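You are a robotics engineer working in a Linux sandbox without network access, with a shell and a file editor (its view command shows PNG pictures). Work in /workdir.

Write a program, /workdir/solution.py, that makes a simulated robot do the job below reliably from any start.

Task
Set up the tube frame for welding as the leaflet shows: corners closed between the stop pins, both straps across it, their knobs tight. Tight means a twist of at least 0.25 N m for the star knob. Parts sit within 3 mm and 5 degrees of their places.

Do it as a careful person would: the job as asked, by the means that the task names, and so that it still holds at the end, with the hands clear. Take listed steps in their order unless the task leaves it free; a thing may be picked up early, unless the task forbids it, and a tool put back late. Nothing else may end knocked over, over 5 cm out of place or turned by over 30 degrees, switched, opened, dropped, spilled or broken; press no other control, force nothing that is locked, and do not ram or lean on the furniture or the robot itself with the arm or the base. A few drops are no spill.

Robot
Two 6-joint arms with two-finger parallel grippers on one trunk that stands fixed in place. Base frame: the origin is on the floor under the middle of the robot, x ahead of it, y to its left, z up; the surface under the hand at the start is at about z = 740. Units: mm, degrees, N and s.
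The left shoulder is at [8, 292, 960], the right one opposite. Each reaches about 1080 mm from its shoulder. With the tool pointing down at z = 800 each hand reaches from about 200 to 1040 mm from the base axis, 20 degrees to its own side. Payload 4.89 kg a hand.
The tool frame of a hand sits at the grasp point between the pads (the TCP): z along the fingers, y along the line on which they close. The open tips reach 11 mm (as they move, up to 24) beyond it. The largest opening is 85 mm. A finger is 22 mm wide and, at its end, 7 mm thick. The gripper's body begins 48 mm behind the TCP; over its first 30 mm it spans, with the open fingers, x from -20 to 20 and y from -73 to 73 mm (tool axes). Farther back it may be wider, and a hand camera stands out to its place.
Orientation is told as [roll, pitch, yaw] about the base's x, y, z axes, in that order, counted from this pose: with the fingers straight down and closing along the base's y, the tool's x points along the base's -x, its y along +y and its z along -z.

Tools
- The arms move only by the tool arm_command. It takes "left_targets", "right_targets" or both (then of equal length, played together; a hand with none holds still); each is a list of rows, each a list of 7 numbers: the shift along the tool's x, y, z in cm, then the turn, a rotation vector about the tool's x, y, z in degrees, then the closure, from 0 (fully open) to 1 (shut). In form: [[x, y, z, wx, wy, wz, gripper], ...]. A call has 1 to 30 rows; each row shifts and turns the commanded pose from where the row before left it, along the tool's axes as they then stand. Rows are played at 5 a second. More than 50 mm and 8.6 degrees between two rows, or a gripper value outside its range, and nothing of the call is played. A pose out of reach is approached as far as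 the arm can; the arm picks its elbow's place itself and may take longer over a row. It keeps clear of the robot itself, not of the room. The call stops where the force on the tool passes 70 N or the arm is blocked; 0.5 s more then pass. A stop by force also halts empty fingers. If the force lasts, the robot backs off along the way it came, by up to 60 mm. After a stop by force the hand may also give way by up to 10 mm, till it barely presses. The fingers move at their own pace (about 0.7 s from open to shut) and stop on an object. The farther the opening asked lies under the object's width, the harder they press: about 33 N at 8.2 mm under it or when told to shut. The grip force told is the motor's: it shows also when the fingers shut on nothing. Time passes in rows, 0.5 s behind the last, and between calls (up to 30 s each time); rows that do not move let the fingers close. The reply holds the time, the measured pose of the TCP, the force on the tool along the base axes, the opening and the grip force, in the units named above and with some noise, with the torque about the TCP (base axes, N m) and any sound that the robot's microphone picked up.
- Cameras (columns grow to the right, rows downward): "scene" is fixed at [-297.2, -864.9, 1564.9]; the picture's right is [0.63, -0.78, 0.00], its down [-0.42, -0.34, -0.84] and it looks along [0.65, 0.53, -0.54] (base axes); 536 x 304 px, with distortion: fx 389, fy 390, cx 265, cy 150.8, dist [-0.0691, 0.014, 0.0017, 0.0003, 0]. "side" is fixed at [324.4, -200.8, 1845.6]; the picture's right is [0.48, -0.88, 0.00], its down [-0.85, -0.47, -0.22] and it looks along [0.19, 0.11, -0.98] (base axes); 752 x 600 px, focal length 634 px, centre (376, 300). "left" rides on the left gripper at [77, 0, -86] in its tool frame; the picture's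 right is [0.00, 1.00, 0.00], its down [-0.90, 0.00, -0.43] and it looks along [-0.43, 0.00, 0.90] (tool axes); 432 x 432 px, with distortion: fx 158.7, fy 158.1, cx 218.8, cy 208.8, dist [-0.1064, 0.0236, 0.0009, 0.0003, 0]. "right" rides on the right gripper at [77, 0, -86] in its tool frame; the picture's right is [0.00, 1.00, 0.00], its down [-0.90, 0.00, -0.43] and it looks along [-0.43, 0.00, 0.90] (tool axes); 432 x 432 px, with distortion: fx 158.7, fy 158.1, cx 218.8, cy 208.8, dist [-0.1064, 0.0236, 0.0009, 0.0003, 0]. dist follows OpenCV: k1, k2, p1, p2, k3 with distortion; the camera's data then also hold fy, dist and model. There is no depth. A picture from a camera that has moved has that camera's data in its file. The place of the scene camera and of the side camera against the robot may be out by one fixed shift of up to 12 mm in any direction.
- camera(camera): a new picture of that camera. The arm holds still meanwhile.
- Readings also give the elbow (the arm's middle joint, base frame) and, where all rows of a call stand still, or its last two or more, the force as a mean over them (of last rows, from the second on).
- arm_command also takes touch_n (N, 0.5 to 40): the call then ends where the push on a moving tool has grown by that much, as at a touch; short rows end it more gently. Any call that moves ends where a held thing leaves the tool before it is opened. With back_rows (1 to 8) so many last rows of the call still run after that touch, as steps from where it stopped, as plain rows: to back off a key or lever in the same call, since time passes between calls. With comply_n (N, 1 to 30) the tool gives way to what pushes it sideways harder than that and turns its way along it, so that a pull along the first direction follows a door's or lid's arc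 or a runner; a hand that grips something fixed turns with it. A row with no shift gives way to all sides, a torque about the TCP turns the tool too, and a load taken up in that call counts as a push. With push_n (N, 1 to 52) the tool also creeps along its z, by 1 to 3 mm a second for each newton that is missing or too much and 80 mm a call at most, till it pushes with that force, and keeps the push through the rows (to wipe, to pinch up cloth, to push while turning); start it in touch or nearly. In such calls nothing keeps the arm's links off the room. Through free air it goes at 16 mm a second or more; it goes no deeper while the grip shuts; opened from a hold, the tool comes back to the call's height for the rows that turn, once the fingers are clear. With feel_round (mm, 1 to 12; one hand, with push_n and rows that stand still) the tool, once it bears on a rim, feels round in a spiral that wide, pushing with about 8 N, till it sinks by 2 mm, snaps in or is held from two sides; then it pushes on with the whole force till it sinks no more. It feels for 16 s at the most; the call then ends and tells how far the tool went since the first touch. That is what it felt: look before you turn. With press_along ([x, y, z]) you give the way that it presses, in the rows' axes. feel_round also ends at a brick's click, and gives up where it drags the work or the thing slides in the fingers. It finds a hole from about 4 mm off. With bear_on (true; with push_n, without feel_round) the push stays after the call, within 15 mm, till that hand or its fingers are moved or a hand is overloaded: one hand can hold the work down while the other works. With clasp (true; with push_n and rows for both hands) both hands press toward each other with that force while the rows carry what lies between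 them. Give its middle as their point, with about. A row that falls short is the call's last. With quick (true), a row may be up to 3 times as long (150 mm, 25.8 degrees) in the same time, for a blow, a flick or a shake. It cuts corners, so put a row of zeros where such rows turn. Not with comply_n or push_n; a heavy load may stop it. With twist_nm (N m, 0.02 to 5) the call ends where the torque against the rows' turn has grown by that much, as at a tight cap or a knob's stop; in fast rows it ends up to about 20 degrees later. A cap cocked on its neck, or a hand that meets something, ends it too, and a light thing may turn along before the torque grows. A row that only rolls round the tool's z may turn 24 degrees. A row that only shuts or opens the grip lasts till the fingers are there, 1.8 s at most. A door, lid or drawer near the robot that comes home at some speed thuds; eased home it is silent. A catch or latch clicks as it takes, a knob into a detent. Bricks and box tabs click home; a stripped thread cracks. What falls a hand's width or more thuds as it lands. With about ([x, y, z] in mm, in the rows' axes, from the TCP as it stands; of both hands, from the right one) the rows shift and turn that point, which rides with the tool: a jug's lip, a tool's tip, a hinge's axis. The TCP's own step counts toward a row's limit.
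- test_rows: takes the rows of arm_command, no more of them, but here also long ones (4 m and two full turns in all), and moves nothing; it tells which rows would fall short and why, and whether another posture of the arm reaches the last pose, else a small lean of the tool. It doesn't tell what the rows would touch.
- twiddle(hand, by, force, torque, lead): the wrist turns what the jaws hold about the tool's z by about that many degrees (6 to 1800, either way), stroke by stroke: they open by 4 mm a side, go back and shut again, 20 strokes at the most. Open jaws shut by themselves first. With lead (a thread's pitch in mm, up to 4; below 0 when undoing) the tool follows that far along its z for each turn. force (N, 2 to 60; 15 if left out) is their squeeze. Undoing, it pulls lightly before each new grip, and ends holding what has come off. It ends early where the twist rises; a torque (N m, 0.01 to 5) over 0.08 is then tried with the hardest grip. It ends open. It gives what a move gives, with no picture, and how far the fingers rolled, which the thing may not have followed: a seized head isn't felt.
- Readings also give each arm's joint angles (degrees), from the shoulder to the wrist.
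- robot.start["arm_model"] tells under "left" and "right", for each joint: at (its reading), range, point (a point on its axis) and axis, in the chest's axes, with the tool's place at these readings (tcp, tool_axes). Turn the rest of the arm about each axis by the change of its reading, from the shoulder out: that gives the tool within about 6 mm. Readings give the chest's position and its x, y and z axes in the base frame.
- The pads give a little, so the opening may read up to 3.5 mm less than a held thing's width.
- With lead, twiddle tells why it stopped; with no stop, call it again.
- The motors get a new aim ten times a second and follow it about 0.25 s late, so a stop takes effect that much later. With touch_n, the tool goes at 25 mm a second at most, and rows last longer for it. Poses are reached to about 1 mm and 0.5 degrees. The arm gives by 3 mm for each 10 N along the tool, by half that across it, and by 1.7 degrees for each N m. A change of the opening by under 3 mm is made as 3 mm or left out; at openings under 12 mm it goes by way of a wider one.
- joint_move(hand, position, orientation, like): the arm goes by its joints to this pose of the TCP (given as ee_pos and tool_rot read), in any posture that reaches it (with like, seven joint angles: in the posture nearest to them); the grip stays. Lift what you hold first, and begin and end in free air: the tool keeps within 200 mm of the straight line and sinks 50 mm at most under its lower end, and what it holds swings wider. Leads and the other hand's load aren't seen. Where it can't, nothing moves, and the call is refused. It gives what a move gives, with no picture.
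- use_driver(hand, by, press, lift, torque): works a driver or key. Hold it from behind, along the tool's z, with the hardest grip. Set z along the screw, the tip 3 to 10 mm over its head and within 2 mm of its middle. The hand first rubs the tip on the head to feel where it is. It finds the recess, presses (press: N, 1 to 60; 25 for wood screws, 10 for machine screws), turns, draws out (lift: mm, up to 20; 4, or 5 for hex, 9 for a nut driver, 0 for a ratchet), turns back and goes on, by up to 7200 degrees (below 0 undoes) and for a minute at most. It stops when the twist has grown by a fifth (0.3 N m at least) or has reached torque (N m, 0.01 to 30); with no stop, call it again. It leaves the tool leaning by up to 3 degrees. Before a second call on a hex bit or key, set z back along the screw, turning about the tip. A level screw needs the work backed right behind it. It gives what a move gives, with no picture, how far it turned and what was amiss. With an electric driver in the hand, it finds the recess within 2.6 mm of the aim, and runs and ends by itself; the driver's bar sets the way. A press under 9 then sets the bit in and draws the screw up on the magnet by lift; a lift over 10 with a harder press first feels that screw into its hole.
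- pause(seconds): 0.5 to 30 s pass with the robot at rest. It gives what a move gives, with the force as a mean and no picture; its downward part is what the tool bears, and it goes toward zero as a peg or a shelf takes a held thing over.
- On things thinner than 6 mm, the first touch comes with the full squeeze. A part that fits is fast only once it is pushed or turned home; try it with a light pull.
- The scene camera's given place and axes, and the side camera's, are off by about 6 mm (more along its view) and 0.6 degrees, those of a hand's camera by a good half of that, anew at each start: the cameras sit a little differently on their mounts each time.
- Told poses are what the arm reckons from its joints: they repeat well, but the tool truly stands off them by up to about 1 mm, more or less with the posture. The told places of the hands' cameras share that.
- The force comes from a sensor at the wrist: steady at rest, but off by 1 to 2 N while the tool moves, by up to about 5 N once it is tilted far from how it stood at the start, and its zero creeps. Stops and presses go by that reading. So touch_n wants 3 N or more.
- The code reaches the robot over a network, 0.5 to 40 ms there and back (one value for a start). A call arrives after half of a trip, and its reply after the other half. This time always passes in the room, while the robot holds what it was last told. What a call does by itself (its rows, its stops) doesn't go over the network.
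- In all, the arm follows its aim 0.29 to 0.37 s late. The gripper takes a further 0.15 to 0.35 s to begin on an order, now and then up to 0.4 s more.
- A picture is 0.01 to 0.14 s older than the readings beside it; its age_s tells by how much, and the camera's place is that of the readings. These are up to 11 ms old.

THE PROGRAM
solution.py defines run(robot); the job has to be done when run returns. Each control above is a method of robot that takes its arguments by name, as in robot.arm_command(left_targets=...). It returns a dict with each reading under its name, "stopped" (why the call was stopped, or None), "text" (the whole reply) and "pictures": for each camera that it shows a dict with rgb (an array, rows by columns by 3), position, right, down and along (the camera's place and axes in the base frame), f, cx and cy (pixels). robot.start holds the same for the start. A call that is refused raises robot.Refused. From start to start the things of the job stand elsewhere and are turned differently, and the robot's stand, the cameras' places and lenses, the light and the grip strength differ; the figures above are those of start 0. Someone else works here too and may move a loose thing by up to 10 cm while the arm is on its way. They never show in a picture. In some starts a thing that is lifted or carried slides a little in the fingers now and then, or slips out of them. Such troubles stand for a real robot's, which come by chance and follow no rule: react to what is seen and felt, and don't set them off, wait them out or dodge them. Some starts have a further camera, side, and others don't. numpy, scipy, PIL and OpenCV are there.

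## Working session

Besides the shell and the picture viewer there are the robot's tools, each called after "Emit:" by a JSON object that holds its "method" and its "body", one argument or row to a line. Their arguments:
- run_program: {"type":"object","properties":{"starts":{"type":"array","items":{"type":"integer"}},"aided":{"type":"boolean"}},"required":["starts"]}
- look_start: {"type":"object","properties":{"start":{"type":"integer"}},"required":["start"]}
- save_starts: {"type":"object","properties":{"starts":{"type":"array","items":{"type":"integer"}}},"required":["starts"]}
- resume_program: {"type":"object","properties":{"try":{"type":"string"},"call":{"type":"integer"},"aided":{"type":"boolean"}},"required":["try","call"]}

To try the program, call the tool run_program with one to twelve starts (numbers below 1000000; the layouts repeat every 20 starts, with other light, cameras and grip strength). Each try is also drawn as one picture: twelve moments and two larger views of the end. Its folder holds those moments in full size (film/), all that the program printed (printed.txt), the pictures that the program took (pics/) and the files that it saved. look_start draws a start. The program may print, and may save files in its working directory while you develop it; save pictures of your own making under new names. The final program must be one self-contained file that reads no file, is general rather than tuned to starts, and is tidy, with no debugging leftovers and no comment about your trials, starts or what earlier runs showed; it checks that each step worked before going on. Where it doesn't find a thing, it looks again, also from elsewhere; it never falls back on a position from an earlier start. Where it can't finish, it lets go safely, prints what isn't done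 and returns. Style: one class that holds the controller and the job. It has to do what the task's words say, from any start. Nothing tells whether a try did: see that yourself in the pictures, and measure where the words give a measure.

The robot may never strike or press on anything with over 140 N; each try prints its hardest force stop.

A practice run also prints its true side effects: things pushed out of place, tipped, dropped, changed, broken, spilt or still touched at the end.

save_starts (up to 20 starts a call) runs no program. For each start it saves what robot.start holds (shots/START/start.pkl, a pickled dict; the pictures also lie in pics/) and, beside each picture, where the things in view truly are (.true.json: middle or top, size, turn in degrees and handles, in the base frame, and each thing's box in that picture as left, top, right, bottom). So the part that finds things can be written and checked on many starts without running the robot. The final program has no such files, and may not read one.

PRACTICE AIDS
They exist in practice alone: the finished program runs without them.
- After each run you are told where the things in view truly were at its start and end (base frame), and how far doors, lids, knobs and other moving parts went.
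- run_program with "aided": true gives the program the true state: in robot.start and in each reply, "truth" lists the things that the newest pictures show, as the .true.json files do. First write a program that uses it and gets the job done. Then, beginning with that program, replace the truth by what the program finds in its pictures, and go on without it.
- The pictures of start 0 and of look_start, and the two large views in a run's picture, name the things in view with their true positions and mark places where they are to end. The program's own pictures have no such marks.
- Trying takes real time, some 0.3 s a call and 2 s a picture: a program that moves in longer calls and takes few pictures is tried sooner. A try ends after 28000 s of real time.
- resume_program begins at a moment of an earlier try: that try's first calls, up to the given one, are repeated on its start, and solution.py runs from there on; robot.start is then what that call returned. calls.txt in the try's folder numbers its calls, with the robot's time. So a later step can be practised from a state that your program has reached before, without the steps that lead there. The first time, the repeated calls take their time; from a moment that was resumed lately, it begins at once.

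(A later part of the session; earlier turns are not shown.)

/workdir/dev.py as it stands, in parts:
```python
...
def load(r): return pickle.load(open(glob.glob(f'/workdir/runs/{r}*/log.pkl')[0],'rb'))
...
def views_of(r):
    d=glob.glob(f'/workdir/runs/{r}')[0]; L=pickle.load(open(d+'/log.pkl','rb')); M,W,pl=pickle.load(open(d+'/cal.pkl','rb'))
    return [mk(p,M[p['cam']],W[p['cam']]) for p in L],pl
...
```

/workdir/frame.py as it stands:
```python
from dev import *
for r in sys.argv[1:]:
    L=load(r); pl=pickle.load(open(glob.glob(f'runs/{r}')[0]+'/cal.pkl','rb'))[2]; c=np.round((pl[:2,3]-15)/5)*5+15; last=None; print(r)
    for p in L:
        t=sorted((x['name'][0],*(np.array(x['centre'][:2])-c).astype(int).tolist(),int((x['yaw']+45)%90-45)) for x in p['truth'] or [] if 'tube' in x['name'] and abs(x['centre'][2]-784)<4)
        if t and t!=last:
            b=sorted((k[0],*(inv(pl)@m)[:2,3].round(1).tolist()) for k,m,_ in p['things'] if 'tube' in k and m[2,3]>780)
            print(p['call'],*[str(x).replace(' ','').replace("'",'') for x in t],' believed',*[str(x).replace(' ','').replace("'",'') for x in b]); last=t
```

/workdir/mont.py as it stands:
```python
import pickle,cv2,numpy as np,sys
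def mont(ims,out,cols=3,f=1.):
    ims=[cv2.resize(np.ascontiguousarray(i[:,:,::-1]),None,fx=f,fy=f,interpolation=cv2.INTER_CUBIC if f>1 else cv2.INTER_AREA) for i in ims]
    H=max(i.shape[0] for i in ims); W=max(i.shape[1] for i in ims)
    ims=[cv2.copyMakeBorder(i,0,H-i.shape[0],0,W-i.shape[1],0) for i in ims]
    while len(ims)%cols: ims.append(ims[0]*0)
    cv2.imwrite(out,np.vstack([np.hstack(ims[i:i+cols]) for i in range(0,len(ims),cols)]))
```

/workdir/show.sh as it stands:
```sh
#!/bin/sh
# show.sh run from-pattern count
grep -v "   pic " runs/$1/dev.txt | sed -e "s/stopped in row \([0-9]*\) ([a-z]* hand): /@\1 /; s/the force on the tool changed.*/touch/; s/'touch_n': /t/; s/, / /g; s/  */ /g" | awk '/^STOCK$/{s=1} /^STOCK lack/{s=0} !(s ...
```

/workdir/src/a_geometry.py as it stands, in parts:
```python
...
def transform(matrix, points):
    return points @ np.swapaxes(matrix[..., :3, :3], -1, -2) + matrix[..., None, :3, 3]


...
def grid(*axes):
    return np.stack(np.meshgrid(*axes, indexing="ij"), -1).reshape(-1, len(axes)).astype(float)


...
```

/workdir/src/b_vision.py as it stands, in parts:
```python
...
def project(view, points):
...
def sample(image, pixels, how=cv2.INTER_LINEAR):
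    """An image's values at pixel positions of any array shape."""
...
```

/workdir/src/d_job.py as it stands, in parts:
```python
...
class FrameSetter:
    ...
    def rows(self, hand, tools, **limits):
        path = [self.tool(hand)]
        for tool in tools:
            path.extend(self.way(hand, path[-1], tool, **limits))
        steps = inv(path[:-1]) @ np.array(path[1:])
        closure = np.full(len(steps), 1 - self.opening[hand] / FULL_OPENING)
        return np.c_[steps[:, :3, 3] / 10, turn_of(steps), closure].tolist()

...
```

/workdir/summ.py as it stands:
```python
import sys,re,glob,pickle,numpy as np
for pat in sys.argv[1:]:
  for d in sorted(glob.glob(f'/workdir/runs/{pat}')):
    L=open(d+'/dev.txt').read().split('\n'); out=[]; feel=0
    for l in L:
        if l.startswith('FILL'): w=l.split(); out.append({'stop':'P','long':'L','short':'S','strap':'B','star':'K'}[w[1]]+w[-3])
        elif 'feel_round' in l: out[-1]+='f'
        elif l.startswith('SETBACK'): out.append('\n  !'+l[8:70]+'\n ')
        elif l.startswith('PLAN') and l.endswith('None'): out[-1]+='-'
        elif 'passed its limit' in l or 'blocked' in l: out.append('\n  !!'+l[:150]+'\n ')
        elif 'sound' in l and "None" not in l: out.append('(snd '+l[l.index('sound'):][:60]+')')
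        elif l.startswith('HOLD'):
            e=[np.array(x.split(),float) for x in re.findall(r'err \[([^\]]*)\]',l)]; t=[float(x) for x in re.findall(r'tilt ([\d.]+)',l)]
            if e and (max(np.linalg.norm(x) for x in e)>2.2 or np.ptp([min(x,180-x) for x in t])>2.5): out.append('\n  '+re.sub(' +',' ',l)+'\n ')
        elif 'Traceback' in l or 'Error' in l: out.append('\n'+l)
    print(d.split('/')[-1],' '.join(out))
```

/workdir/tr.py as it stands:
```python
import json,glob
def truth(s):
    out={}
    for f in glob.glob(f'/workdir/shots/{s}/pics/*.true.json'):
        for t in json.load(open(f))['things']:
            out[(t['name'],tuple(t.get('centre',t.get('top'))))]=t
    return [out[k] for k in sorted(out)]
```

View /workdir/o.png

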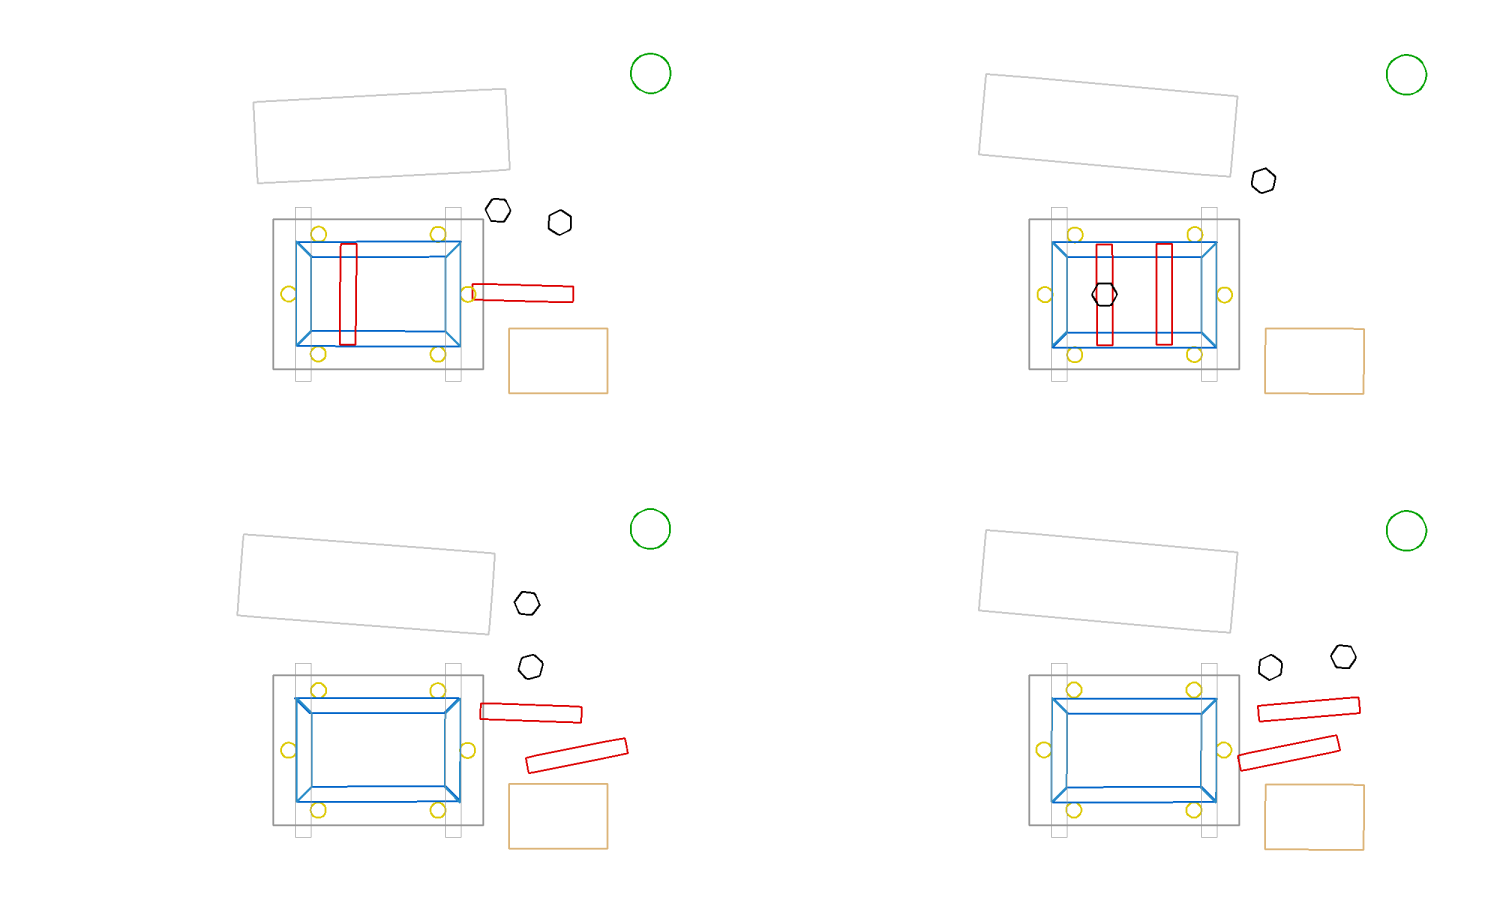

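```bash
cd /workdir && ./show.sh 012_start12 "after call 325" 60; ./show.sh 012_start12 "after call 357" 12;  grep -n "fit star\|SEARCH star" runs/012_start12/dev.txt | tail -22 | cut -c1-170
```

```text
FILL star knob [ 0. 50.] after call 325 cpu 83
PLAN 0.0s ('right' 5.4 array([ 0. 0. 16.81]) [(0.0 -4.0) (0.0 60.0)] [48 48])
 c 326 t576 r [803.6 -315.8 831.9] [-0.1 0.5 -3.6] F [-0.2 -1.0 0.3] T [0.14 -0.01 0.02] op 48.4 
 fit star knob [ 806.62 -320. 751.35] yaw 10.5 tilt 0.0 R e0.07 c-0.12 n114 | err [-49.38 -15. 0.35] yaw -131.0 tilt 180
SETBACK the star knob is not where it was seen
RECOVER after call 327
 c 328 t578 r [803.3 -315.7 871.5] [-0.1 0.4 -3.6] F [0.2 -0.8 0.0] T [0.09 0.02 -0.03] op 48.4 
 c 329 t580 r [813.4 -215.4 912.7] [0.1 -0.2 0.0] F [-0.8 -0.2 0.6] T [0.04 -0.15 -0.01] op 85.2 
 c 331 t582 r [917.6 -318.0 942.0] [0.2 -0.2 0.0] F [-0.1 -0.4 0.3] T [0.06 0.0 0.0] op 85.2 
 c 333 t585 r [813.7 -415.2 913.3] [-0.2 0.1 0.0] F [0.0 -0.5 0.5] T [0.05 0.02 -0.01] op 85.2 
STOCK
 SEARCH star knob [ 854.71 -304.7 751.36] yaw -10.6 tilt 180.0 R e0.87 c0.67 n376 | err [-1.29 0.3 0.36] yaw -131.0 tilt 180
STOCK lacking []
FILL star knob [ 0. 50.] after call 334 cpu 91
PLAN 0.0s ('right' 6.7 array([ 0. 0. 16.81]) [(0.0 25.0) (0.0 60.0)] [48 48])
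 c 335 t596 r [822.4 -438.6 832.4] [-0.1 0.2 24.7] F [0.2 -0.5 0.4] T [0.05 0.03 0.0] op 48.4 
 fit star knob [ 822.03 -438.55 751.34] yaw 25.0 tilt 0.0 R e0.89 c0.81 n116 | err [-0.97 0.45 0.34] yaw 25.0 tilt 0
 c 337 t597 r [821.7 -438.2 795.7] [0.2 -0.3 24.7] F [-0.4 -0.2 0.3] T [0.02 -0.04 0.01] op 48.4 
 c 338 t599 r {t8} [822.5 -438.6 775.5] [-0.1 0.2 25.2] F [0.3 -0.4 0.5] T [0.03 0.02 0.01] op 48.4 
 c 339 t600 r {t8} [821.6 -438.1 768.1] [-0.1 0.2 25.2] F [-0.5 -0.8 0.8] T [0.1 -0.05 0.01] op 48.4 
 c 340 t602 r [821.6 -438.1 768.2] [-0.1 0.2 25.2] F [-0.6 -0.9 0.9] T [0.11 -0.07 0.01] op 36.4 
 fit star knob [ 821.45 -438.15 751.34] yaw 25.1 tilt 0.1 e0.66 c0.64 n113 | err [-0.55 -0.15 -0.66] yaw 25.0 tilt 0
 fit star knob [ 821.43 -438.15 751.34] yaw 24.9 tilt 0.1 e0.65 c0.64 n112 | err [-0.57 -0.15 -0.66] yaw 25.0 tilt 0
HOLD star knob guess err [-0.21 -0.04 -0.66] yaw 25.0 tilt 0 tilt 0.1 => chosen err [-0.55 -0.15 -0.66] tilt 0.1
 c 342 t608 r [666.2 -40.3 857.4] [0.0 -0.1 60.1] F [0.3 -0.7 0.0] T [0.08 0.05 -0.01] op 36.4 
 fit star knob [666.08 -40.24 840.54] yaw 59.9 tilt 0.3 e0.74 c0.02 n112 | err [-0.92 -0.24 0.54] yaw 60.0 tilt 1
 fit star knob [666.64 -39.35 839.5 ] yaw 59.8 tilt 2.0 e0.74 c0.00 n112 | err [-0.36 0.65 -0.5 ] yaw 60.0 tilt 1
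HOLD star knob guess err [-0.87 -0.34 0.54] yaw 60.0 tilt 1 tilt 0.3 => chosen err [-0.92 -0.24 0.54] tilt 0.3
 fit plate [664.67 -90.35 771.37] yaw 0.1 tilt 0.0 e0.82 c0.00 n164
 c 344 t610 r {t10} [664.8 -40.5 849.5] [0.0 0.4 60.1] F [-0.6 -1.0 0.0] T [0.15 -0.07 0.01] op 36.4 
 c 345 t612 r {t4} [664.6 -40.7 844.1] [0.0 0.1 60.5] F [-0.6 -0.7 0.8] T [0.02 -0.05 0.01] op 36.4 @8 touch
 c 346 t655 r {'by': 600 'force': 20 'torque': 0.45 'lead': 1.5} [665.0 -40.5 842.7] [0.3 -0.2 0.6] F [0.1 -0.4 0.3] T [0.06 0.01 0.0] op 54.8 {'fingers rolled': 600.0}
 c 347 t656 r [664.9 -40.5 846.1] [-0.2 0.1 0.6] F [0.0 -0.7 0.4] T [0.1 0.03 0.0] op 54.8 
 c 348 t657 r [664.7 -40.7 841.6] [0.2 -0.2 0.6] F [0.2 -0.2 0.3] T [0.01 0.06 0.01] op 54.8 
 c 349 t701 r {'by': 600 'force': 20 'torque': 0.45 'lead': 1.5} [664.5 -40.3 840.1] [1.1 -0.6 -59.4] F [-0.4 -0.2 0.9] T [0.04 -0.05 0.0] op 54.8 {'fingers rolled': 600.0}
 c 350 t702 r [664.5 -40.2 844.1] [-0.4 -0.1 -59.4] F [-0.2 -0.7 0.0] T [0.07 -0.03 -0.02] op 54.8 
 c 351 t703 r [665.4 -40.8 838.3] [0.1 0.1 -59.4] F [0.4 -0.2 0.6] T [0.03 0.06 0.02] op 54.8 
 c 352 t746 r {'by': 600 'force': 20 'torque': 0.45 'lead': 1.5} [664.3 -40.5 837.2] [0.6 -0.3 -119.0] F [-0.2 -0.2 0.4] T [0.03 -0.03 0.01] op 54.4 {'fingers rolled': 600.0}
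 c 353 t747 r [664.6 -40.6 840.9] [-0.3 -0.2 -119.0] F [0.3 -0.4 0.6] T [0.05 0.05 -0.01] op 54.4 
 c 354 t748 r [664.4 -40.6 837.2] [0.2 0.1 -119.0] F [-0.2 -0.5 1.2] T [0.08 0.0 0.02] op 54.4 
 c 355 t796 r {'by': 600 'force': 20 'torque': 0.45 'lead': 1.5} [664.9 -40.0 836.6] [0.0 -0.6 32.4] F [-0.1 -0.4 0.8] T [0.05 -0.03 -0.02] op 54.8 the twist at the wrist rose to the torque 
 c 356 t797 r [665.0 -40.3 896.5] [0.0 -0.6 32.4] F [0.3 -0.1 0.1] T [0.0 0.05 0.0] op 54.8 
 fit star knob [664.6 -40.36 818.37] yaw 31.1 tilt 0.0 R e0.77 c0.56 n115 | err [-0.4 -0.36 0.37] yaw 31.0 tilt 0
FILL star knob [ 0. -50.] after call 357 cpu 92
PLAN 0.0s None
PLAN 0.0s None
PLAN 0.0s None
PLAN 0.0s None
PLAN 0.0s None
 c 358 t802 r [864.9 -204.4 911.5] [0.0 0.2 0.1] F [-0.4 0.2 -0.2] T [-0.03 -0.05 -0.01] op 85.2 
 c 360 t804 r [924.7 -312.1 956.1] [-0.2 -0.2 0.1] F [-0.1 -0.1 0.7] T [0.0 0.0 0.0] op 85.2 
 c 362 t806 r [864.3 -404.8 911.2] [0.4 0.0 0.1] F [-0.1 -0.4 0.6] T [0.06 0.0 0.01] op 85.2 
STOCK
STOCK lacking []
FILL star knob [ 0. -50.] after call 363 cpu 96
PLAN 0.0s None
PLAN 0.0s None
PLAN 0.0s None
PLAN 0.0s None
PLAN 0.0s None
 c 364 t812 r [865.5 -204.2 911.9] [-0.1 0.1 0.0] F [0.3 -0.4 0.9] T [0.07 0.03 0.0] op 85.2 
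FILL star knob [ 0. -50.] after call 357 cpu 92
PLAN 0.0s None
PLAN 0.0s None
PLAN 0.0s None
PLAN 0.0s None
PLAN 0.0s None
 c 358 t802 r [864.9 -204.4 911.5] [0.0 0.2 0.1] F [-0.4 0.2 -0.2] T [-0.03 -0.05 -0.01] op 85.2 
 c 360 t804 r [924.7 -312.1 956.1] [-0.2 -0.2 0.1] F [-0.1 -0.1 0.7] T [0.0 0.0 0.0] op 85.2 
 c 362 t806 r [864.3 -404.8 911.2] [0.4 0.0 0.1] F [-0.1 -0.4 0.6] T [0.06 0.0 0.01] op 85.2 
STOCK
STOCK lacking []
FILL star knob [ 0. -50.] after call 363 cpu 96
PLAN 0.0s None
663:   fit star knob [ 821.45 -438.15  751.34] yaw 25.1 tilt 0.1  e0.66 c0.64 n113 | err [-0.55 -0.15 -0.66] yaw 25.0 tilt 0
664:   fit star knob [ 821.43 -438.15  751.34] yaw 24.9 tilt 0.1  e0.65 c0.64 n112 | err [-0.57 -0.15 -0.66] yaw 25.0 tilt 0
668:   fit star knob [666.08 -40.24 840.54] yaw 59.9 tilt 0.3  e0.74 c0.02 n112 | err [-0.92 -0.24  0.54] yaw 60.0 tilt 1
669:   fit star knob [666.64 -39.35 839.5 ] yaw 59.8 tilt 2.0  e0.74 c0.00 n112 | err [-0.36  0.65 -0.5 ] yaw 60.0 tilt 1
686:   fit star knob [664.6  -40.36 818.37] yaw 31.1 tilt 0.0 R e0.77 c0.56 n115 | err [-0.4  -0.36  0.37] yaw 31.0 tilt 0
707:   fit star knob [ 854.9  -304.87  751.35] yaw -10.1 tilt 180.0 R e0.85 c0.63 n351 | err [-1.1   0.13  0.35] yaw -131.0 tilt 180
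708:   fit star knob [664.1  -40.74 818.37] yaw 31.5 tilt 0.0 R e0.34 c0.00 n12 | err [-0.9  -0.74  0.37] yaw 31.0 tilt 0
730:   fit star knob [ 854.96 -304.65  751.34] yaw -10.3 tilt 180.0 R e0.84 c0.64 n350 | err [-1.04  0.35  0.34] yaw -131.0 tilt 180
731:   fit star knob [664.27 -41.51 818.37] yaw 28.7 tilt 0.0 R e0.44 c0.00 n12 | err [-0.73 -1.51  0.37] yaw 31.0 tilt 0
753:   fit star knob [ 854.86 -304.91  751.33] yaw -10.5 tilt 180.0 R e0.85 c0.62 n381 | err [-1.14  0.09  0.33] yaw -131.0 tilt 180
754:   fit star knob [664.34 -41.35 818.37] yaw 29.5 tilt 0.0 R e0.37 c0.00 n12 | err [-0.66 -1.35  0.37] yaw 31.0 tilt 0
776:   fit star knob [ 854.96 -304.87  751.33] yaw -10.1 tilt 180.0 R e0.85 c0.63 n350 | err [-1.04  0.13  0.33] yaw -131.0 tilt 180
798:   fit star knob [ 854.96 -304.74  751.32] yaw -10.4 tilt 180.0 R e0.81 c0.62 n350 | err [-1.04  0.26  0.32] yaw -131.0 tilt 180
799:   fit star knob [663.67 -41.34 818.37] yaw 29.8 tilt 0.0 R e0.50 c0.00 n11 | err [-1.33 -1.34  0.37] yaw 31.0 tilt 0
821:   fit star knob [ 854.93 -304.7   751.31] yaw -10.0 tilt 180.0 R e0.84 c0.63 n350 | err [-1.07  0.3   0.31] yaw -131.0 tilt 180
822:   fit star knob [664.45 -40.4  818.37] yaw 31.8 tilt 0.0 R e0.30 c0.00 n11 | err [-0.55 -0.4   0.37] yaw 31.0 tilt 0
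844:   fit star knob [ 854.85 -304.73  751.31] yaw -10.4 tilt 180.0 R e0.85 c0.63 n351 | err [-1.15  0.27  0.31] yaw -131.0 tilt 180
845:   fit star knob [663.8  -41.81 818.37] yaw 25.4 tilt 0.0 R e0.49 c0.00 n13 | err [-1.2  -1.81  0.37] yaw 31.0 tilt 0
867:   fit star knob [ 854.88 -304.77  751.3 ] yaw -10.1 tilt 180.0 R e0.85 c0.61 n350 | err [-1.12  0.23  0.3 ] yaw -131.0 tilt 180
868:   fit star knob [664.09 -40.68 818.37] yaw 24.9 tilt 0.0 R e0.36 c0.00 n10 | err [-0.91 -0.68  0.37] yaw 31.0 tilt 0
890:   fit star knob [ 854.96 -304.7   751.29] yaw -10.0 tilt 180.0 R e0.84 c0.63 n351 | err [-1.04  0.3   0.29] yaw -131.0 tilt 180
891:   fit star knob [663.81 -41.83 818.37] yaw 31.0 tilt 0.0 R e0.54 c0.00 n13 | err [-1.19 -1.83  0.37] yaw 31.0 tilt 0
```

```bash
cd /workdir && cat > hist.py <<'E'
from dev import *
r,name=sys.argv[1:3]; last=set()
for p in load(r):
    t={(*x['centre'],x['yaw'],x['tilt']) for x in p['truth'] or [] if name in x['name']}
    if t-last: print(p['call'],*(t-last)); last|=t
E
python hist.py 012_start12 knob; python hist.py 012_start12 strap; ./show.sh 012_start12 "after call 251" 24;  ./show.sh 012_start9 "after call 282" 20; python hist.py 012_start9 strap;
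```

```text
3 (805.0, -316.0, 751.0, -124.0, 0) (823.0, -439.0, 751.0, 25.0, 0)
264 (856.0, -305.0, 751.0, -131.0, 180)
341 (822.0, -438.0, 752.0, 25.0, 0)
343 (667.0, -40.0, 840.0, 60.0, 1)
357 (665.0, -40.0, 818.0, 31.0, 0)
3 (662.0, -347.0, 745.0, -78.0, 0) (735.0, -381.0, 745.0, -85.0, 0)
259 (662.0, -347.0, 745.0, -79.0, 0)
264 (708.0, -323.0, 754.0, 20.0, 174)
298 (665.0, -39.0, 840.0, 0.0, 178)
304 (665.0, -40.0, 802.0, 0.0, 180)
313 (664.0, -140.0, 839.0, 0.0, 1)
319 (665.0, -140.0, 802.0, 0.0, 0)
FILL strap [ 0. 50.] after call 251 cpu 74
PLAN 0.0s ('right' 11.7 array([ 0. 0. 20.47]) [(0.0 -78.0) (0.0 0.0)] [37 37])
 c 252 t446 l [499.2 559.4 1033.1] [-0.1 0.0 0.0] F [1.1 -0.7 -0.4] T [0.11 0.15 -0.01] op 85.2 
 c 253 t450 r [661.4 -347.9 842.3] [0.0 0.2 -78.5] F [0.1 -0.7 -0.5] T [0.09 0.03 0.03] op 36.4 
 fit strap [ 661.07 -346.81 744.86] yaw -78.2 tilt 0.0 R e0.91 c0.97 n42 | err [-0.93 0.19 -0.14] yaw -78.0 tilt 0
 c 255 t451 r [661.2 -347.1 793.4] [0.0 0.2 -78.4] F [0.5 -0.3 0.4] T [0.03 0.09 0.02] op 36.4 
 c 256 t452 r {t8} [661.0 -346.8 772.5] [-0.1 -0.5 -78.0] F [0.1 -0.5 0.7] T [0.09 0.0 0.03] op 36.4 
 c 257 t454 r {t8} [661.1 -346.9 765.1] [0.0 0.2 -78.0] F [0.6 -1.0 0.2] T [0.11 0.09 0.0] op 36.4 
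 c 258 t455 r [661.0 -346.9 765.1] [0.0 0.2 -78.5] F [0.7 -0.7 -0.4] T [0.02 0.08 0.01] op 25.9 
 fit strap [ 660.72 -346.96 744.86] yaw -78.4 tilt 0.0 e0.98 c0.72 n37 | err [-1.28 0.04 -0.14] yaw -79.0 tilt 0
 fit strap [ 660.74 -347.03 744.86] yaw -78.4 tilt 0.0 e0.98 c0.72 n37 | err [-1.26 -0.03 -0.14] yaw -79.0 tilt 0
HOLD strap guess err [-1.01 0.17 -0.14] yaw -79.0 tilt 0 tilt 0.0 => chosen err [-1.28 0.04 -0.14] tilt 0.0
 c 260 t458 r [662.0 -226.7 845.5] [-0.1 0.0 -47.4] F [0.2 -0.8 0.2] T [0.12 0.02 -0.01] op 0.0 @14 the held thing left the tool; the comm 
SETBACK the strap slipped out of the fingers
RECOVER after call 260
 c 261 t460 r [662.0 -226.9 845.5] [-0.1 0.1 -47.4] F [0.4 -0.8 0.0] T [0.11 0.05 -0.02] op 10.0 
 c 262 t461 r [662.1 -226.5 885.7] [-0.1 0.1 -47.4] F [0.6 -0.2 -1.2] T [0.01 0.09 -0.01] op 10.0 
 c 263 t464 r [672.4 -126.9 911.2] [-0.1 0.0 -0.2] F [0.4 -0.9 -0.3] T [0.13 0.04 0.02] op 85.2 
 c 265 t466 r [792.2 -225.7 912.4] [0.0 0.1 0.3] F [0.6 -0.4 -0.4] T [0.05 0.09 -0.02] op 85.2 
 c 267 t468 r [671.5 -326.1 910.9] [0.1 0.0 -0.2] F [0.7 -0.8 0.1] T [0.12 0.1 0.0] op 85.2 
STOCK
 SEARCH strap [ 707.66 -323.49 752.87] yaw -159.6 tilt 5.6 e0.94 c0.94 n172 | err [-0.34 -0.49 -1.13] yaw 20.0 tilt 174
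STOCK lacking []
FILL short tube [ 0. -124.] after call 268 cpu 78
PLAN 0.0s ('right' 6.5 array([29. 0. 19.94]) [(0.0 0.0) (0.0 0.0)] [36 36])
FILL strap [ 0. 50.] after call 282 cpu 88
PLAN 0.0s ('right' 11.6 array([ 0. 0. 20.47]) [(0.0 88.0) (0.0 0.0)] [37 37])
 c 283 t488 l [495.7 558.7 1030.8] [0.1 0.0 0.3] F [0.7 -0.6 -1.5] T [0.09 0.08 0.01] op 85.2 
 c 284 t492 r [727.3 -243.8 842.3] [0.1 -0.1 88.0] F [0.4 -0.2 0.4] T [0.03 0.07 0.01] op 36.4 
 fit strap [ 727.66 -244.37 745.22] yaw 87.9 tilt 0.0 R e0.52 c0.98 n44 | err [-0.34 -0.37 0.22] yaw -92.0 tilt 0
 c 286 t494 r [727.6 -244.9 794.6] [-0.3 0.2 88.0] F [0.3 -0.5 1.1] T [0.06 0.07 0.0] op 36.4 
 c 287 t495 r {t8} [727.7 -244.7 772.2] [0.1 -0.1 88.0] F [0.5 -0.4 0.5] T [0.05 0.09 0.01] op 36.4 
 c 288 t497 r {t8} [727.4 -244.2 765.7] [0.1 -0.1 88.0] F [0.6 -0.7 1.1] T [0.11 0.1 -0.01] op 36.4 
 c 289 t498 r [727.4 -244.2 765.7] [0.0 -0.1 88.0] F [0.5 -0.4 0.9] T [0.06 0.05 0.01] op 26.0 
 fit strap [ 727.07 -244.23 745.22] yaw 88.0 tilt 0.0 e0.93 c0.84 n38 | err [ 0.07 -0.23 0.22] yaw -92.0 tilt 0
 fit strap [ 727.07 -244.21 745.22] yaw 88.0 tilt 0.0 e0.93 c0.84 n38 | err [ 0.07 -0.21 0.22] yaw -92.0 tilt 0
HOLD strap guess err [ 0.39 -0.36 0.22] yaw -92.0 tilt 0 tilt 0.0 => chosen err [ 0.07 -0.23 0.22] tilt 0.0
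 c 291 t502 r [698.4 -99.7 851.8] [0.0 0.0 45.9] F [0.1 -1.5 0.3] T [0.22 0.04 -0.01] op 0.0 @15 the held thing left the tool; the comm 
SETBACK the strap slipped out of the fingers
RECOVER after call 291
 c 292 t503 r [698.4 -99.9 851.8] [0.1 0.0 46.0] F [0.2 -1.4 0.6] T [0.2 0.05 -0.01] op 10.0 
 c 293 t505 r [697.9 -99.6 892.4] [0.1 0.0 46.0] F [1.0 -0.1 0.4] T [0.03 0.16 -0.01] op 10.0 
 c 294 t508 r [708.2 0.8 911.7] [-0.2 0.1 0.2] F [0.5 -0.6 0.5] T [0.09 0.08 -0.01] op 85.2 
 c 296 t510 r [827.4 -100.7 912.1] [0.2 -0.2 -0.2] F [0.3 -0.2 0.5] T [0.02 0.08 -0.02] op 85.2 
 c 298 t512 r [707.8 -199.0 912.3] [-0.1 0.0 -0.2] F [0.5 -0.6 0.8] T [0.08 0.09 -0.01] op 85.2 
STOCK
3 (656.0, -321.0, 745.0, -79.0, 0) (728.0, -244.0, 745.0, -92.0, 0)
290 (727.0, -244.0, 745.0, -92.0, 0)
295 (642.0, -200.0, 745.0, 169.0, 180)
308 (666.0, 60.0, 839.0, 180.0, 180)
314 (665.0, 60.0, 802.0, -180.0, 180)
323 (665.0, -39.0, 838.0, 0.0, 0)
329 (665.0, -40.0, 802.0, -1.0, 0)
```

```bash
cd /workdir && python frame.py 012_start9 | tail -5; cat > t21.py <<'E'
from dev import *
def ortho(v,pl,c,half=30,f=4,z=25):
    s=np.arange(-half,half,1/f); P=transform(pl,grid(c[0]-s,c[1]-s,[z])).reshape(len(s),-1,3)
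    return np.clip(sample(v.rgb.astype(np.float32),project(v,P),cv2.INTER_CUBIC),0,255).astype(np.uint8)
if __name__=='__main__':
    V,pl=views_of('012_start9'); rows=[]
    for v in [v for v in V if v.pic['call'] in (278,282)]+V[-3:]:
        rows.append(np.hstack([ortho(v,pl,(74*a,124*b)) for a in (1,-1) for b in (1,-1)]+[cv2.resize(v.rgb,(240,240),interpolation=cv2.INTER_AREA)]))
    cv2.imwrite('o.png',np.vstack(rows)[...,::-1])
E
python t21.py
```

```text
276 (l,-75,0,0) (l,75,0,0) (s,0,-124,0) (s,1,124,0)  believed (l,-73.0,-0.2) (l,74.0,2.1) (s,-0.0,-124.2)
295 (l,-76,-1,0) (l,75,4,0) (s,-2,-122,3) (s,0,125,2)  believed (l,-73.0,-0.2) (l,74.3,2.1) (s,0.0,-123.8) (s,0.8,123.8)
342 (l,-76,-1,0) (l,75,4,0) (s,-2,-123,3) (s,0,125,2)  believed (l,-76.4,-0.2) (l,74.9,2.1) (s,0.7,125.5)
344 (l,-76,-1,0) (l,75,4,0) (s,0,125,2)  believed (l,-76.4,-0.2) (l,74.9,2.1) (s,0.7,125.5)
351 (l,-76,-1,0) (l,75,4,0) (s,0,125,2) (s,1,-125,0)  believed (l,-76.4,-0.2) (l,74.9,2.1) (s,0.7,125.5)
```

View /workdir/o.png

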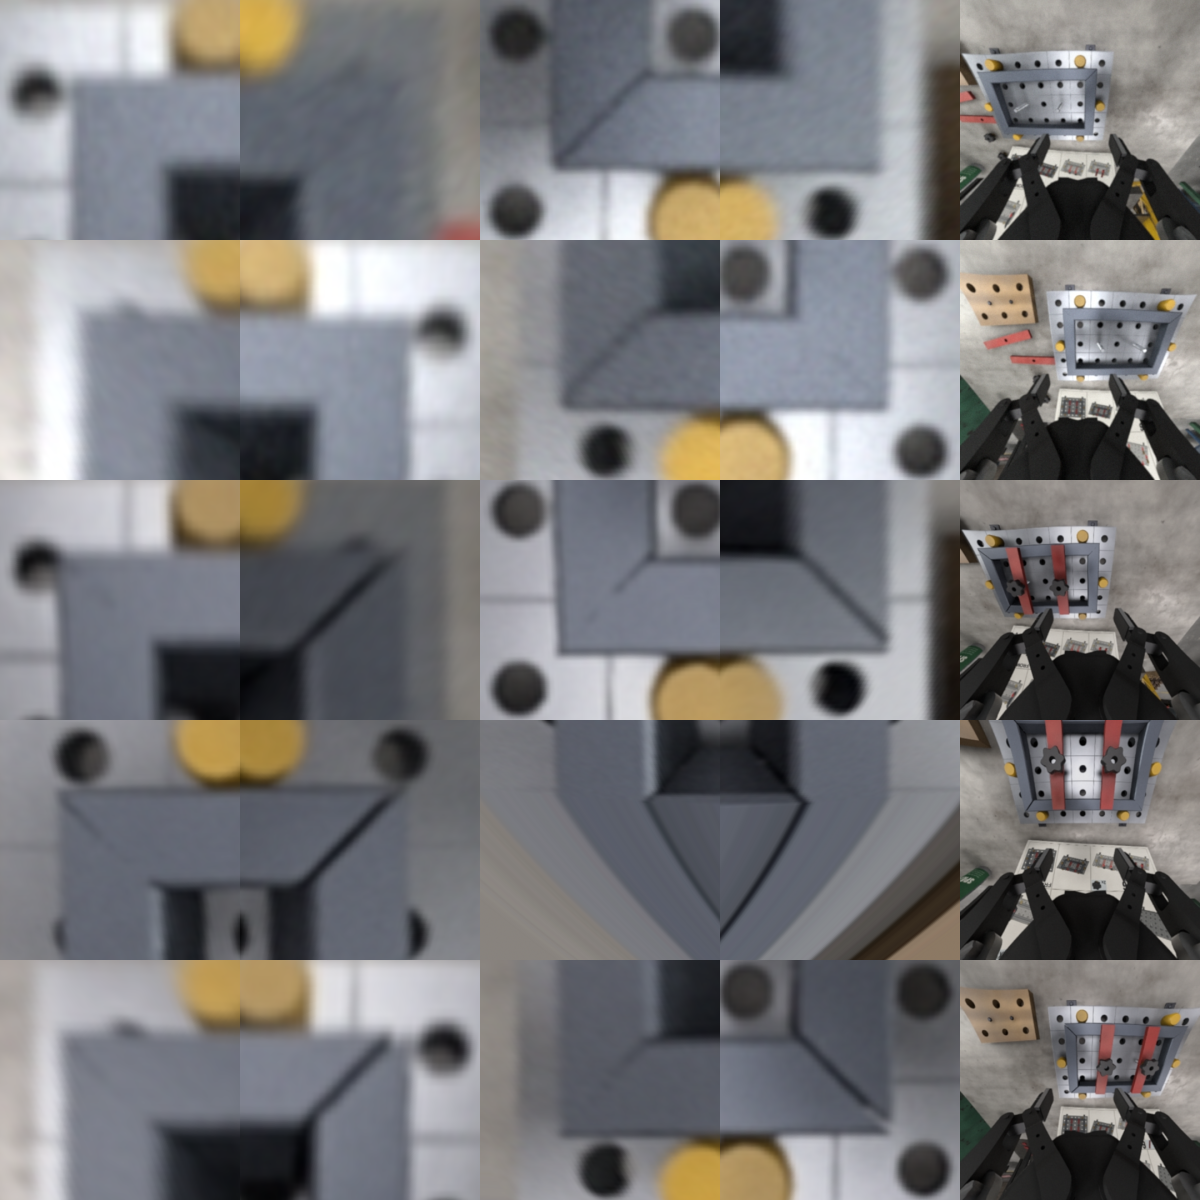

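```bash
cd /workdir && python summ.py '011_*' '012_*' | cut -c1-220; python hist.py 012_start9 short; ./show.sh 012_start9 "after call 212" 70 | grep -E "PLAN|left the|HOLD|op 2[0-9]" 
```

```text
011_start0 P48f P63 P79 P95 P111 P127 L149 
  HOLD long tube guess err [ 0.49 0.43 -0.09] yaw 90.0 tilt 0 tilt 0.4 => chosen err [ 0.59 -0.98 -8.37] tilt 4.3
  L164 
  HOLD long tube guess err [ 0.21 -0.21 0.2 ] yaw -90.0 tilt 0 tilt 0.1 => chosen err [ 0.61 1.05 -4.4 ] tilt 1.8
  S179 S196 B219 
  HOLD strap guess err [ 0.03 -0.03 0.32] yaw -180.0 tilt 0 tilt 0.3 => chosen err [-0.37 0.45 1.85] tilt 2.8
 f B234f K255 
  !the star knob is not where it was seen
  K267 
  !the star knob is not where it was seen
  K278 
  !the star knob is not where it was seen
  K289 
  !the star knob is not where it was seen
  K300---- 
  !the star knob is not where it was seen
  K311---- 
  !the star knob is not where it was seen
  K322 
  !the star knob is not where it was seen
  K333--- 
  !the star knob is not where it was seen
  K345 
  !the star knob is not where it was seen
 
011_start18 P48f P76 P92f P107 P124f P139 L162 L177 
  HOLD long tube guess err [ 0.3 0.35 -0.2 ] yaw -90.0 tilt 0 tilt 0.2 => chosen err [ 1.16 0.11 -7.13] tilt 0.2
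  S192 S209 B230f B246f K268 K297
011_start5 P48 P64 P80 P96 P112 P128 L150 
  HOLD long tube guess err [0.16 0.26 0.02] yaw 90.0 tilt 0 tilt 0.4 => chosen err [ 0.64 -3.81 -8.62] tilt 1.2
  
  !the long tube is not seen in its place
  L172 
  HOLD long tube guess err [ 0.11 0.09 -0.59] yaw 90.0 tilt 0 tilt 0.6 => chosen err [ 0.9 -3.24 -8.69] tilt 1.2
  
  !the long tube is not seen in its place
  L194 
  HOLD long tube guess err [-0.66 -0.14 -0.39] yaw 90.0 tilt 0 tilt 0.3 => chosen err [ 0.07 -3.6 -9.96] tilt 1.6
  
  !the long tube is not seen in its place
  L216 
  HOLD long tube guess err [-0.58 -0.72 0.1 ] yaw 90.0 tilt 0 tilt 0.0 => chosen err [ 0. -3.57 -8.58] tilt 1.0
  
  !the long tube is not seen in its place
  L238 
  HOLD long tube guess err [-0.78 -0.91 -0.19] yaw 90.0 tilt 0 tilt 0.1 => chosen err [ 0.09 -4.4 -9.62] tilt 1.1
  
  !the long tube is not seen in its place
  L260 
  HOLD long tube guess err [-0.11 -0.99 -0.39] yaw 90.0 tilt 0 tilt 0.0 => chosen err [ 0.5 -4.05 -9.05] tilt 1.2
  
  !the long tube is not seen in its place
  L282 
  HOLD long tube guess err [-0.12 0.26 -0. ] yaw 90.0 tilt 0 tilt 0.2 => chosen err [ 0.34 -3.66 -9.54] tilt 1.3
  
  !the long tube is not seen in its place
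  L304 
  HOLD long tube guess err [-0.85 -0.64 0.21] yaw 90.0 tilt 0 tilt 0.1 => chosen err [-0.37 -3.97 -8.97] tilt 1.2
  
  !the long tube is not seen in its place
  L326 
  HOLD long tube guess err [ 0.3 -0.62 -0.19] yaw 90.0 tilt 0 tilt 0.1 => chosen err [ 0.73 -4.19 -9.82] tilt 1.6
  
  !the long tube is not seen in its place
 
012_start0 P52f P67 P83 P99f P114f P129f L150 L165 S180 S197 B220f B235f K256 K279
012_start12 P52f P67f P82f P97 
  !the stop pin is not seen in the fingers as it should be
  P112 
  !the stop pin is not seen in the fingers as it should be
  P127f P142f P157 L179 L194 S210 
  HOLD short tube guess err [ 0.17 -0.24 0.43] yaw 0.0 tilt 0 tilt 0.1 => chosen err [-0.74 0.36 -2.23] tilt 2.4
  S228 B251 
  !the strap slipped out of the fingers
  S268 B289f B304f K325 
  !the star knob is not where it was seen
  K334 K357----- K363----- K369----- K375----- K381----- K387----- K393----- K399----- K405-----
012_start5 P52 P68f P83f P98 P114f P129 L151 L166 S181 S198 B220f B236-- B242-- B248-- B254-- B260-- B266-- B272-- B278-- B284--
012_start9 P52f P67 
  !the stop pin is not seen in the fingers as it should be
  P82 P98 P114f P129f P144f L165 L180 S196 S212 
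  !the short tube slipped out of the fingers
  S228 
  HOLD short tube guess err [-2.43 0.2 -0.29] yaw 173.0 tilt 0 tilt 0.3 => chosen err [-2.13 -0.21 -0.29] tilt 0.3
  
  !the short tube slipped out of the fingers
  S244 
  !the short tube slipped out of the fingers
  S260 B282 
  !the strap slipped out of the fingers
  B299f B314f S335 K357 K380
3 (675.0, 395.0, 752.0, -179.0, 0) (577.0, 460.0, 752.0, -3.0, 0)
203 (576.0, 460.0, 753.0, -3.0, 0)
206 (665.0, -149.0, 826.0, 0.0, 0)
212 (665.0, -114.0, 784.0, 0.0, 0)
219 (675.0, 395.0, 753.0, -179.0, 0)
224 (675.0, 363.0, 752.0, 174.0, 0)
235 (675.0, 362.0, 753.0, 173.0, 0)
240 (674.0, 331.0, 752.0, 169.0, 0)
251 (674.0, 332.0, 753.0, 169.0, 0)
256 (669.0, 226.0, 752.0, 171.0, 0)
267 (669.0, 226.0, 753.0, 171.0, 0)
269 (666.0, 169.0, 825.0, 180.0, 0)
276 (666.0, 134.0, 784.0, -180.0, 0)
295 (665.0, 135.0, 784.0, -178.0, 0) (663.0, -112.0, 784.0, 3.0, 0)
342 (663.0, -113.0, 785.0, 3.0, 0)
344 (665.0, -149.0, 825.0, 0.0, 0)
351 (666.0, -115.0, 784.0, 0.0, 0)
PLAN 0.1s ('left' 8.8 array([-29. 0. 14.94]) [(0.0 1.0) (0.0 0.0)] [36 36])
 c 218 t392 l [703.5 395.2 767.7] [-0.1 0.0 0.4] F [0.4 -1.3 2.1] T [0.1 0.41 0.1] op 24.8 
HOLD short tube guess err [ 0.03 -0.02 -0.29] yaw -179.0 tilt 0 tilt 0.1 => chosen err [-0.04 -0.05 -0.29] tilt 0.1
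 c 220 t394 l [701.0 321.4 796.8] [0.0 0.0 0.4] F [0.9 0.4 -1.0] T [-0.06 0.13 0.0] op 0.0 @7 the held thing left the tool; the comman 
PLAN 0.0s ('left' 8.5 array([-29. 0. 14.94]) [(0.0 -6.0) (0.0 0.0)] [36 36])
 c 234 t413 l [701.2 358.5 767.9] [0.3 0.2 -7.2] F [0.3 -0.1 -0.7] T [0.09 -0.08 0.03] op 25.2 
HOLD short tube guess err [-2.43 0.2 -0.29] yaw 173.0 tilt 0 tilt 0.3 => chosen err [-2.13 -0.21 -0.29] tilt 0.3
 c 236 t415 l [698.7 292.0 801.7] [0.3 0.2 -4.4] F [0.7 -0.7 -1.1] T [0.11 0.09 -0.01] op 0.0 @7 the held thing left the tool; the comman 
PLAN 0.1s ('left' 8.2 array([-29. 0. 14.94]) [(0.0 -11.0) (0.0 0.0)] [36 36])
 c 250 t434 l [701.7 326.0 766.9] [0.3 -0.2 -10.6] F [1.1 0.7 -1.5] T [-0.12 0.04 0.02] op 24.8 
HOLD short tube guess err [-0.28 -0.69 -0.29] yaw 169.0 tilt 0 tilt 0.3 => chosen err [-0.14 -0.28 -0.29] tilt 0.3
 c 252 t437 l [694.3 187.7 843.0] [0.2 -0.3 -1.2] F [0.1 -0.5 -0.8] T [0.06 0.02 -0.01] op 0.0 @11 the held thing left the tool; the comma 
PLAN 0.0s ('left' 7.2 array([-29. 0. 14.94]) [(0.0 -9.0) (0.0 0.0)] [36 36])
```

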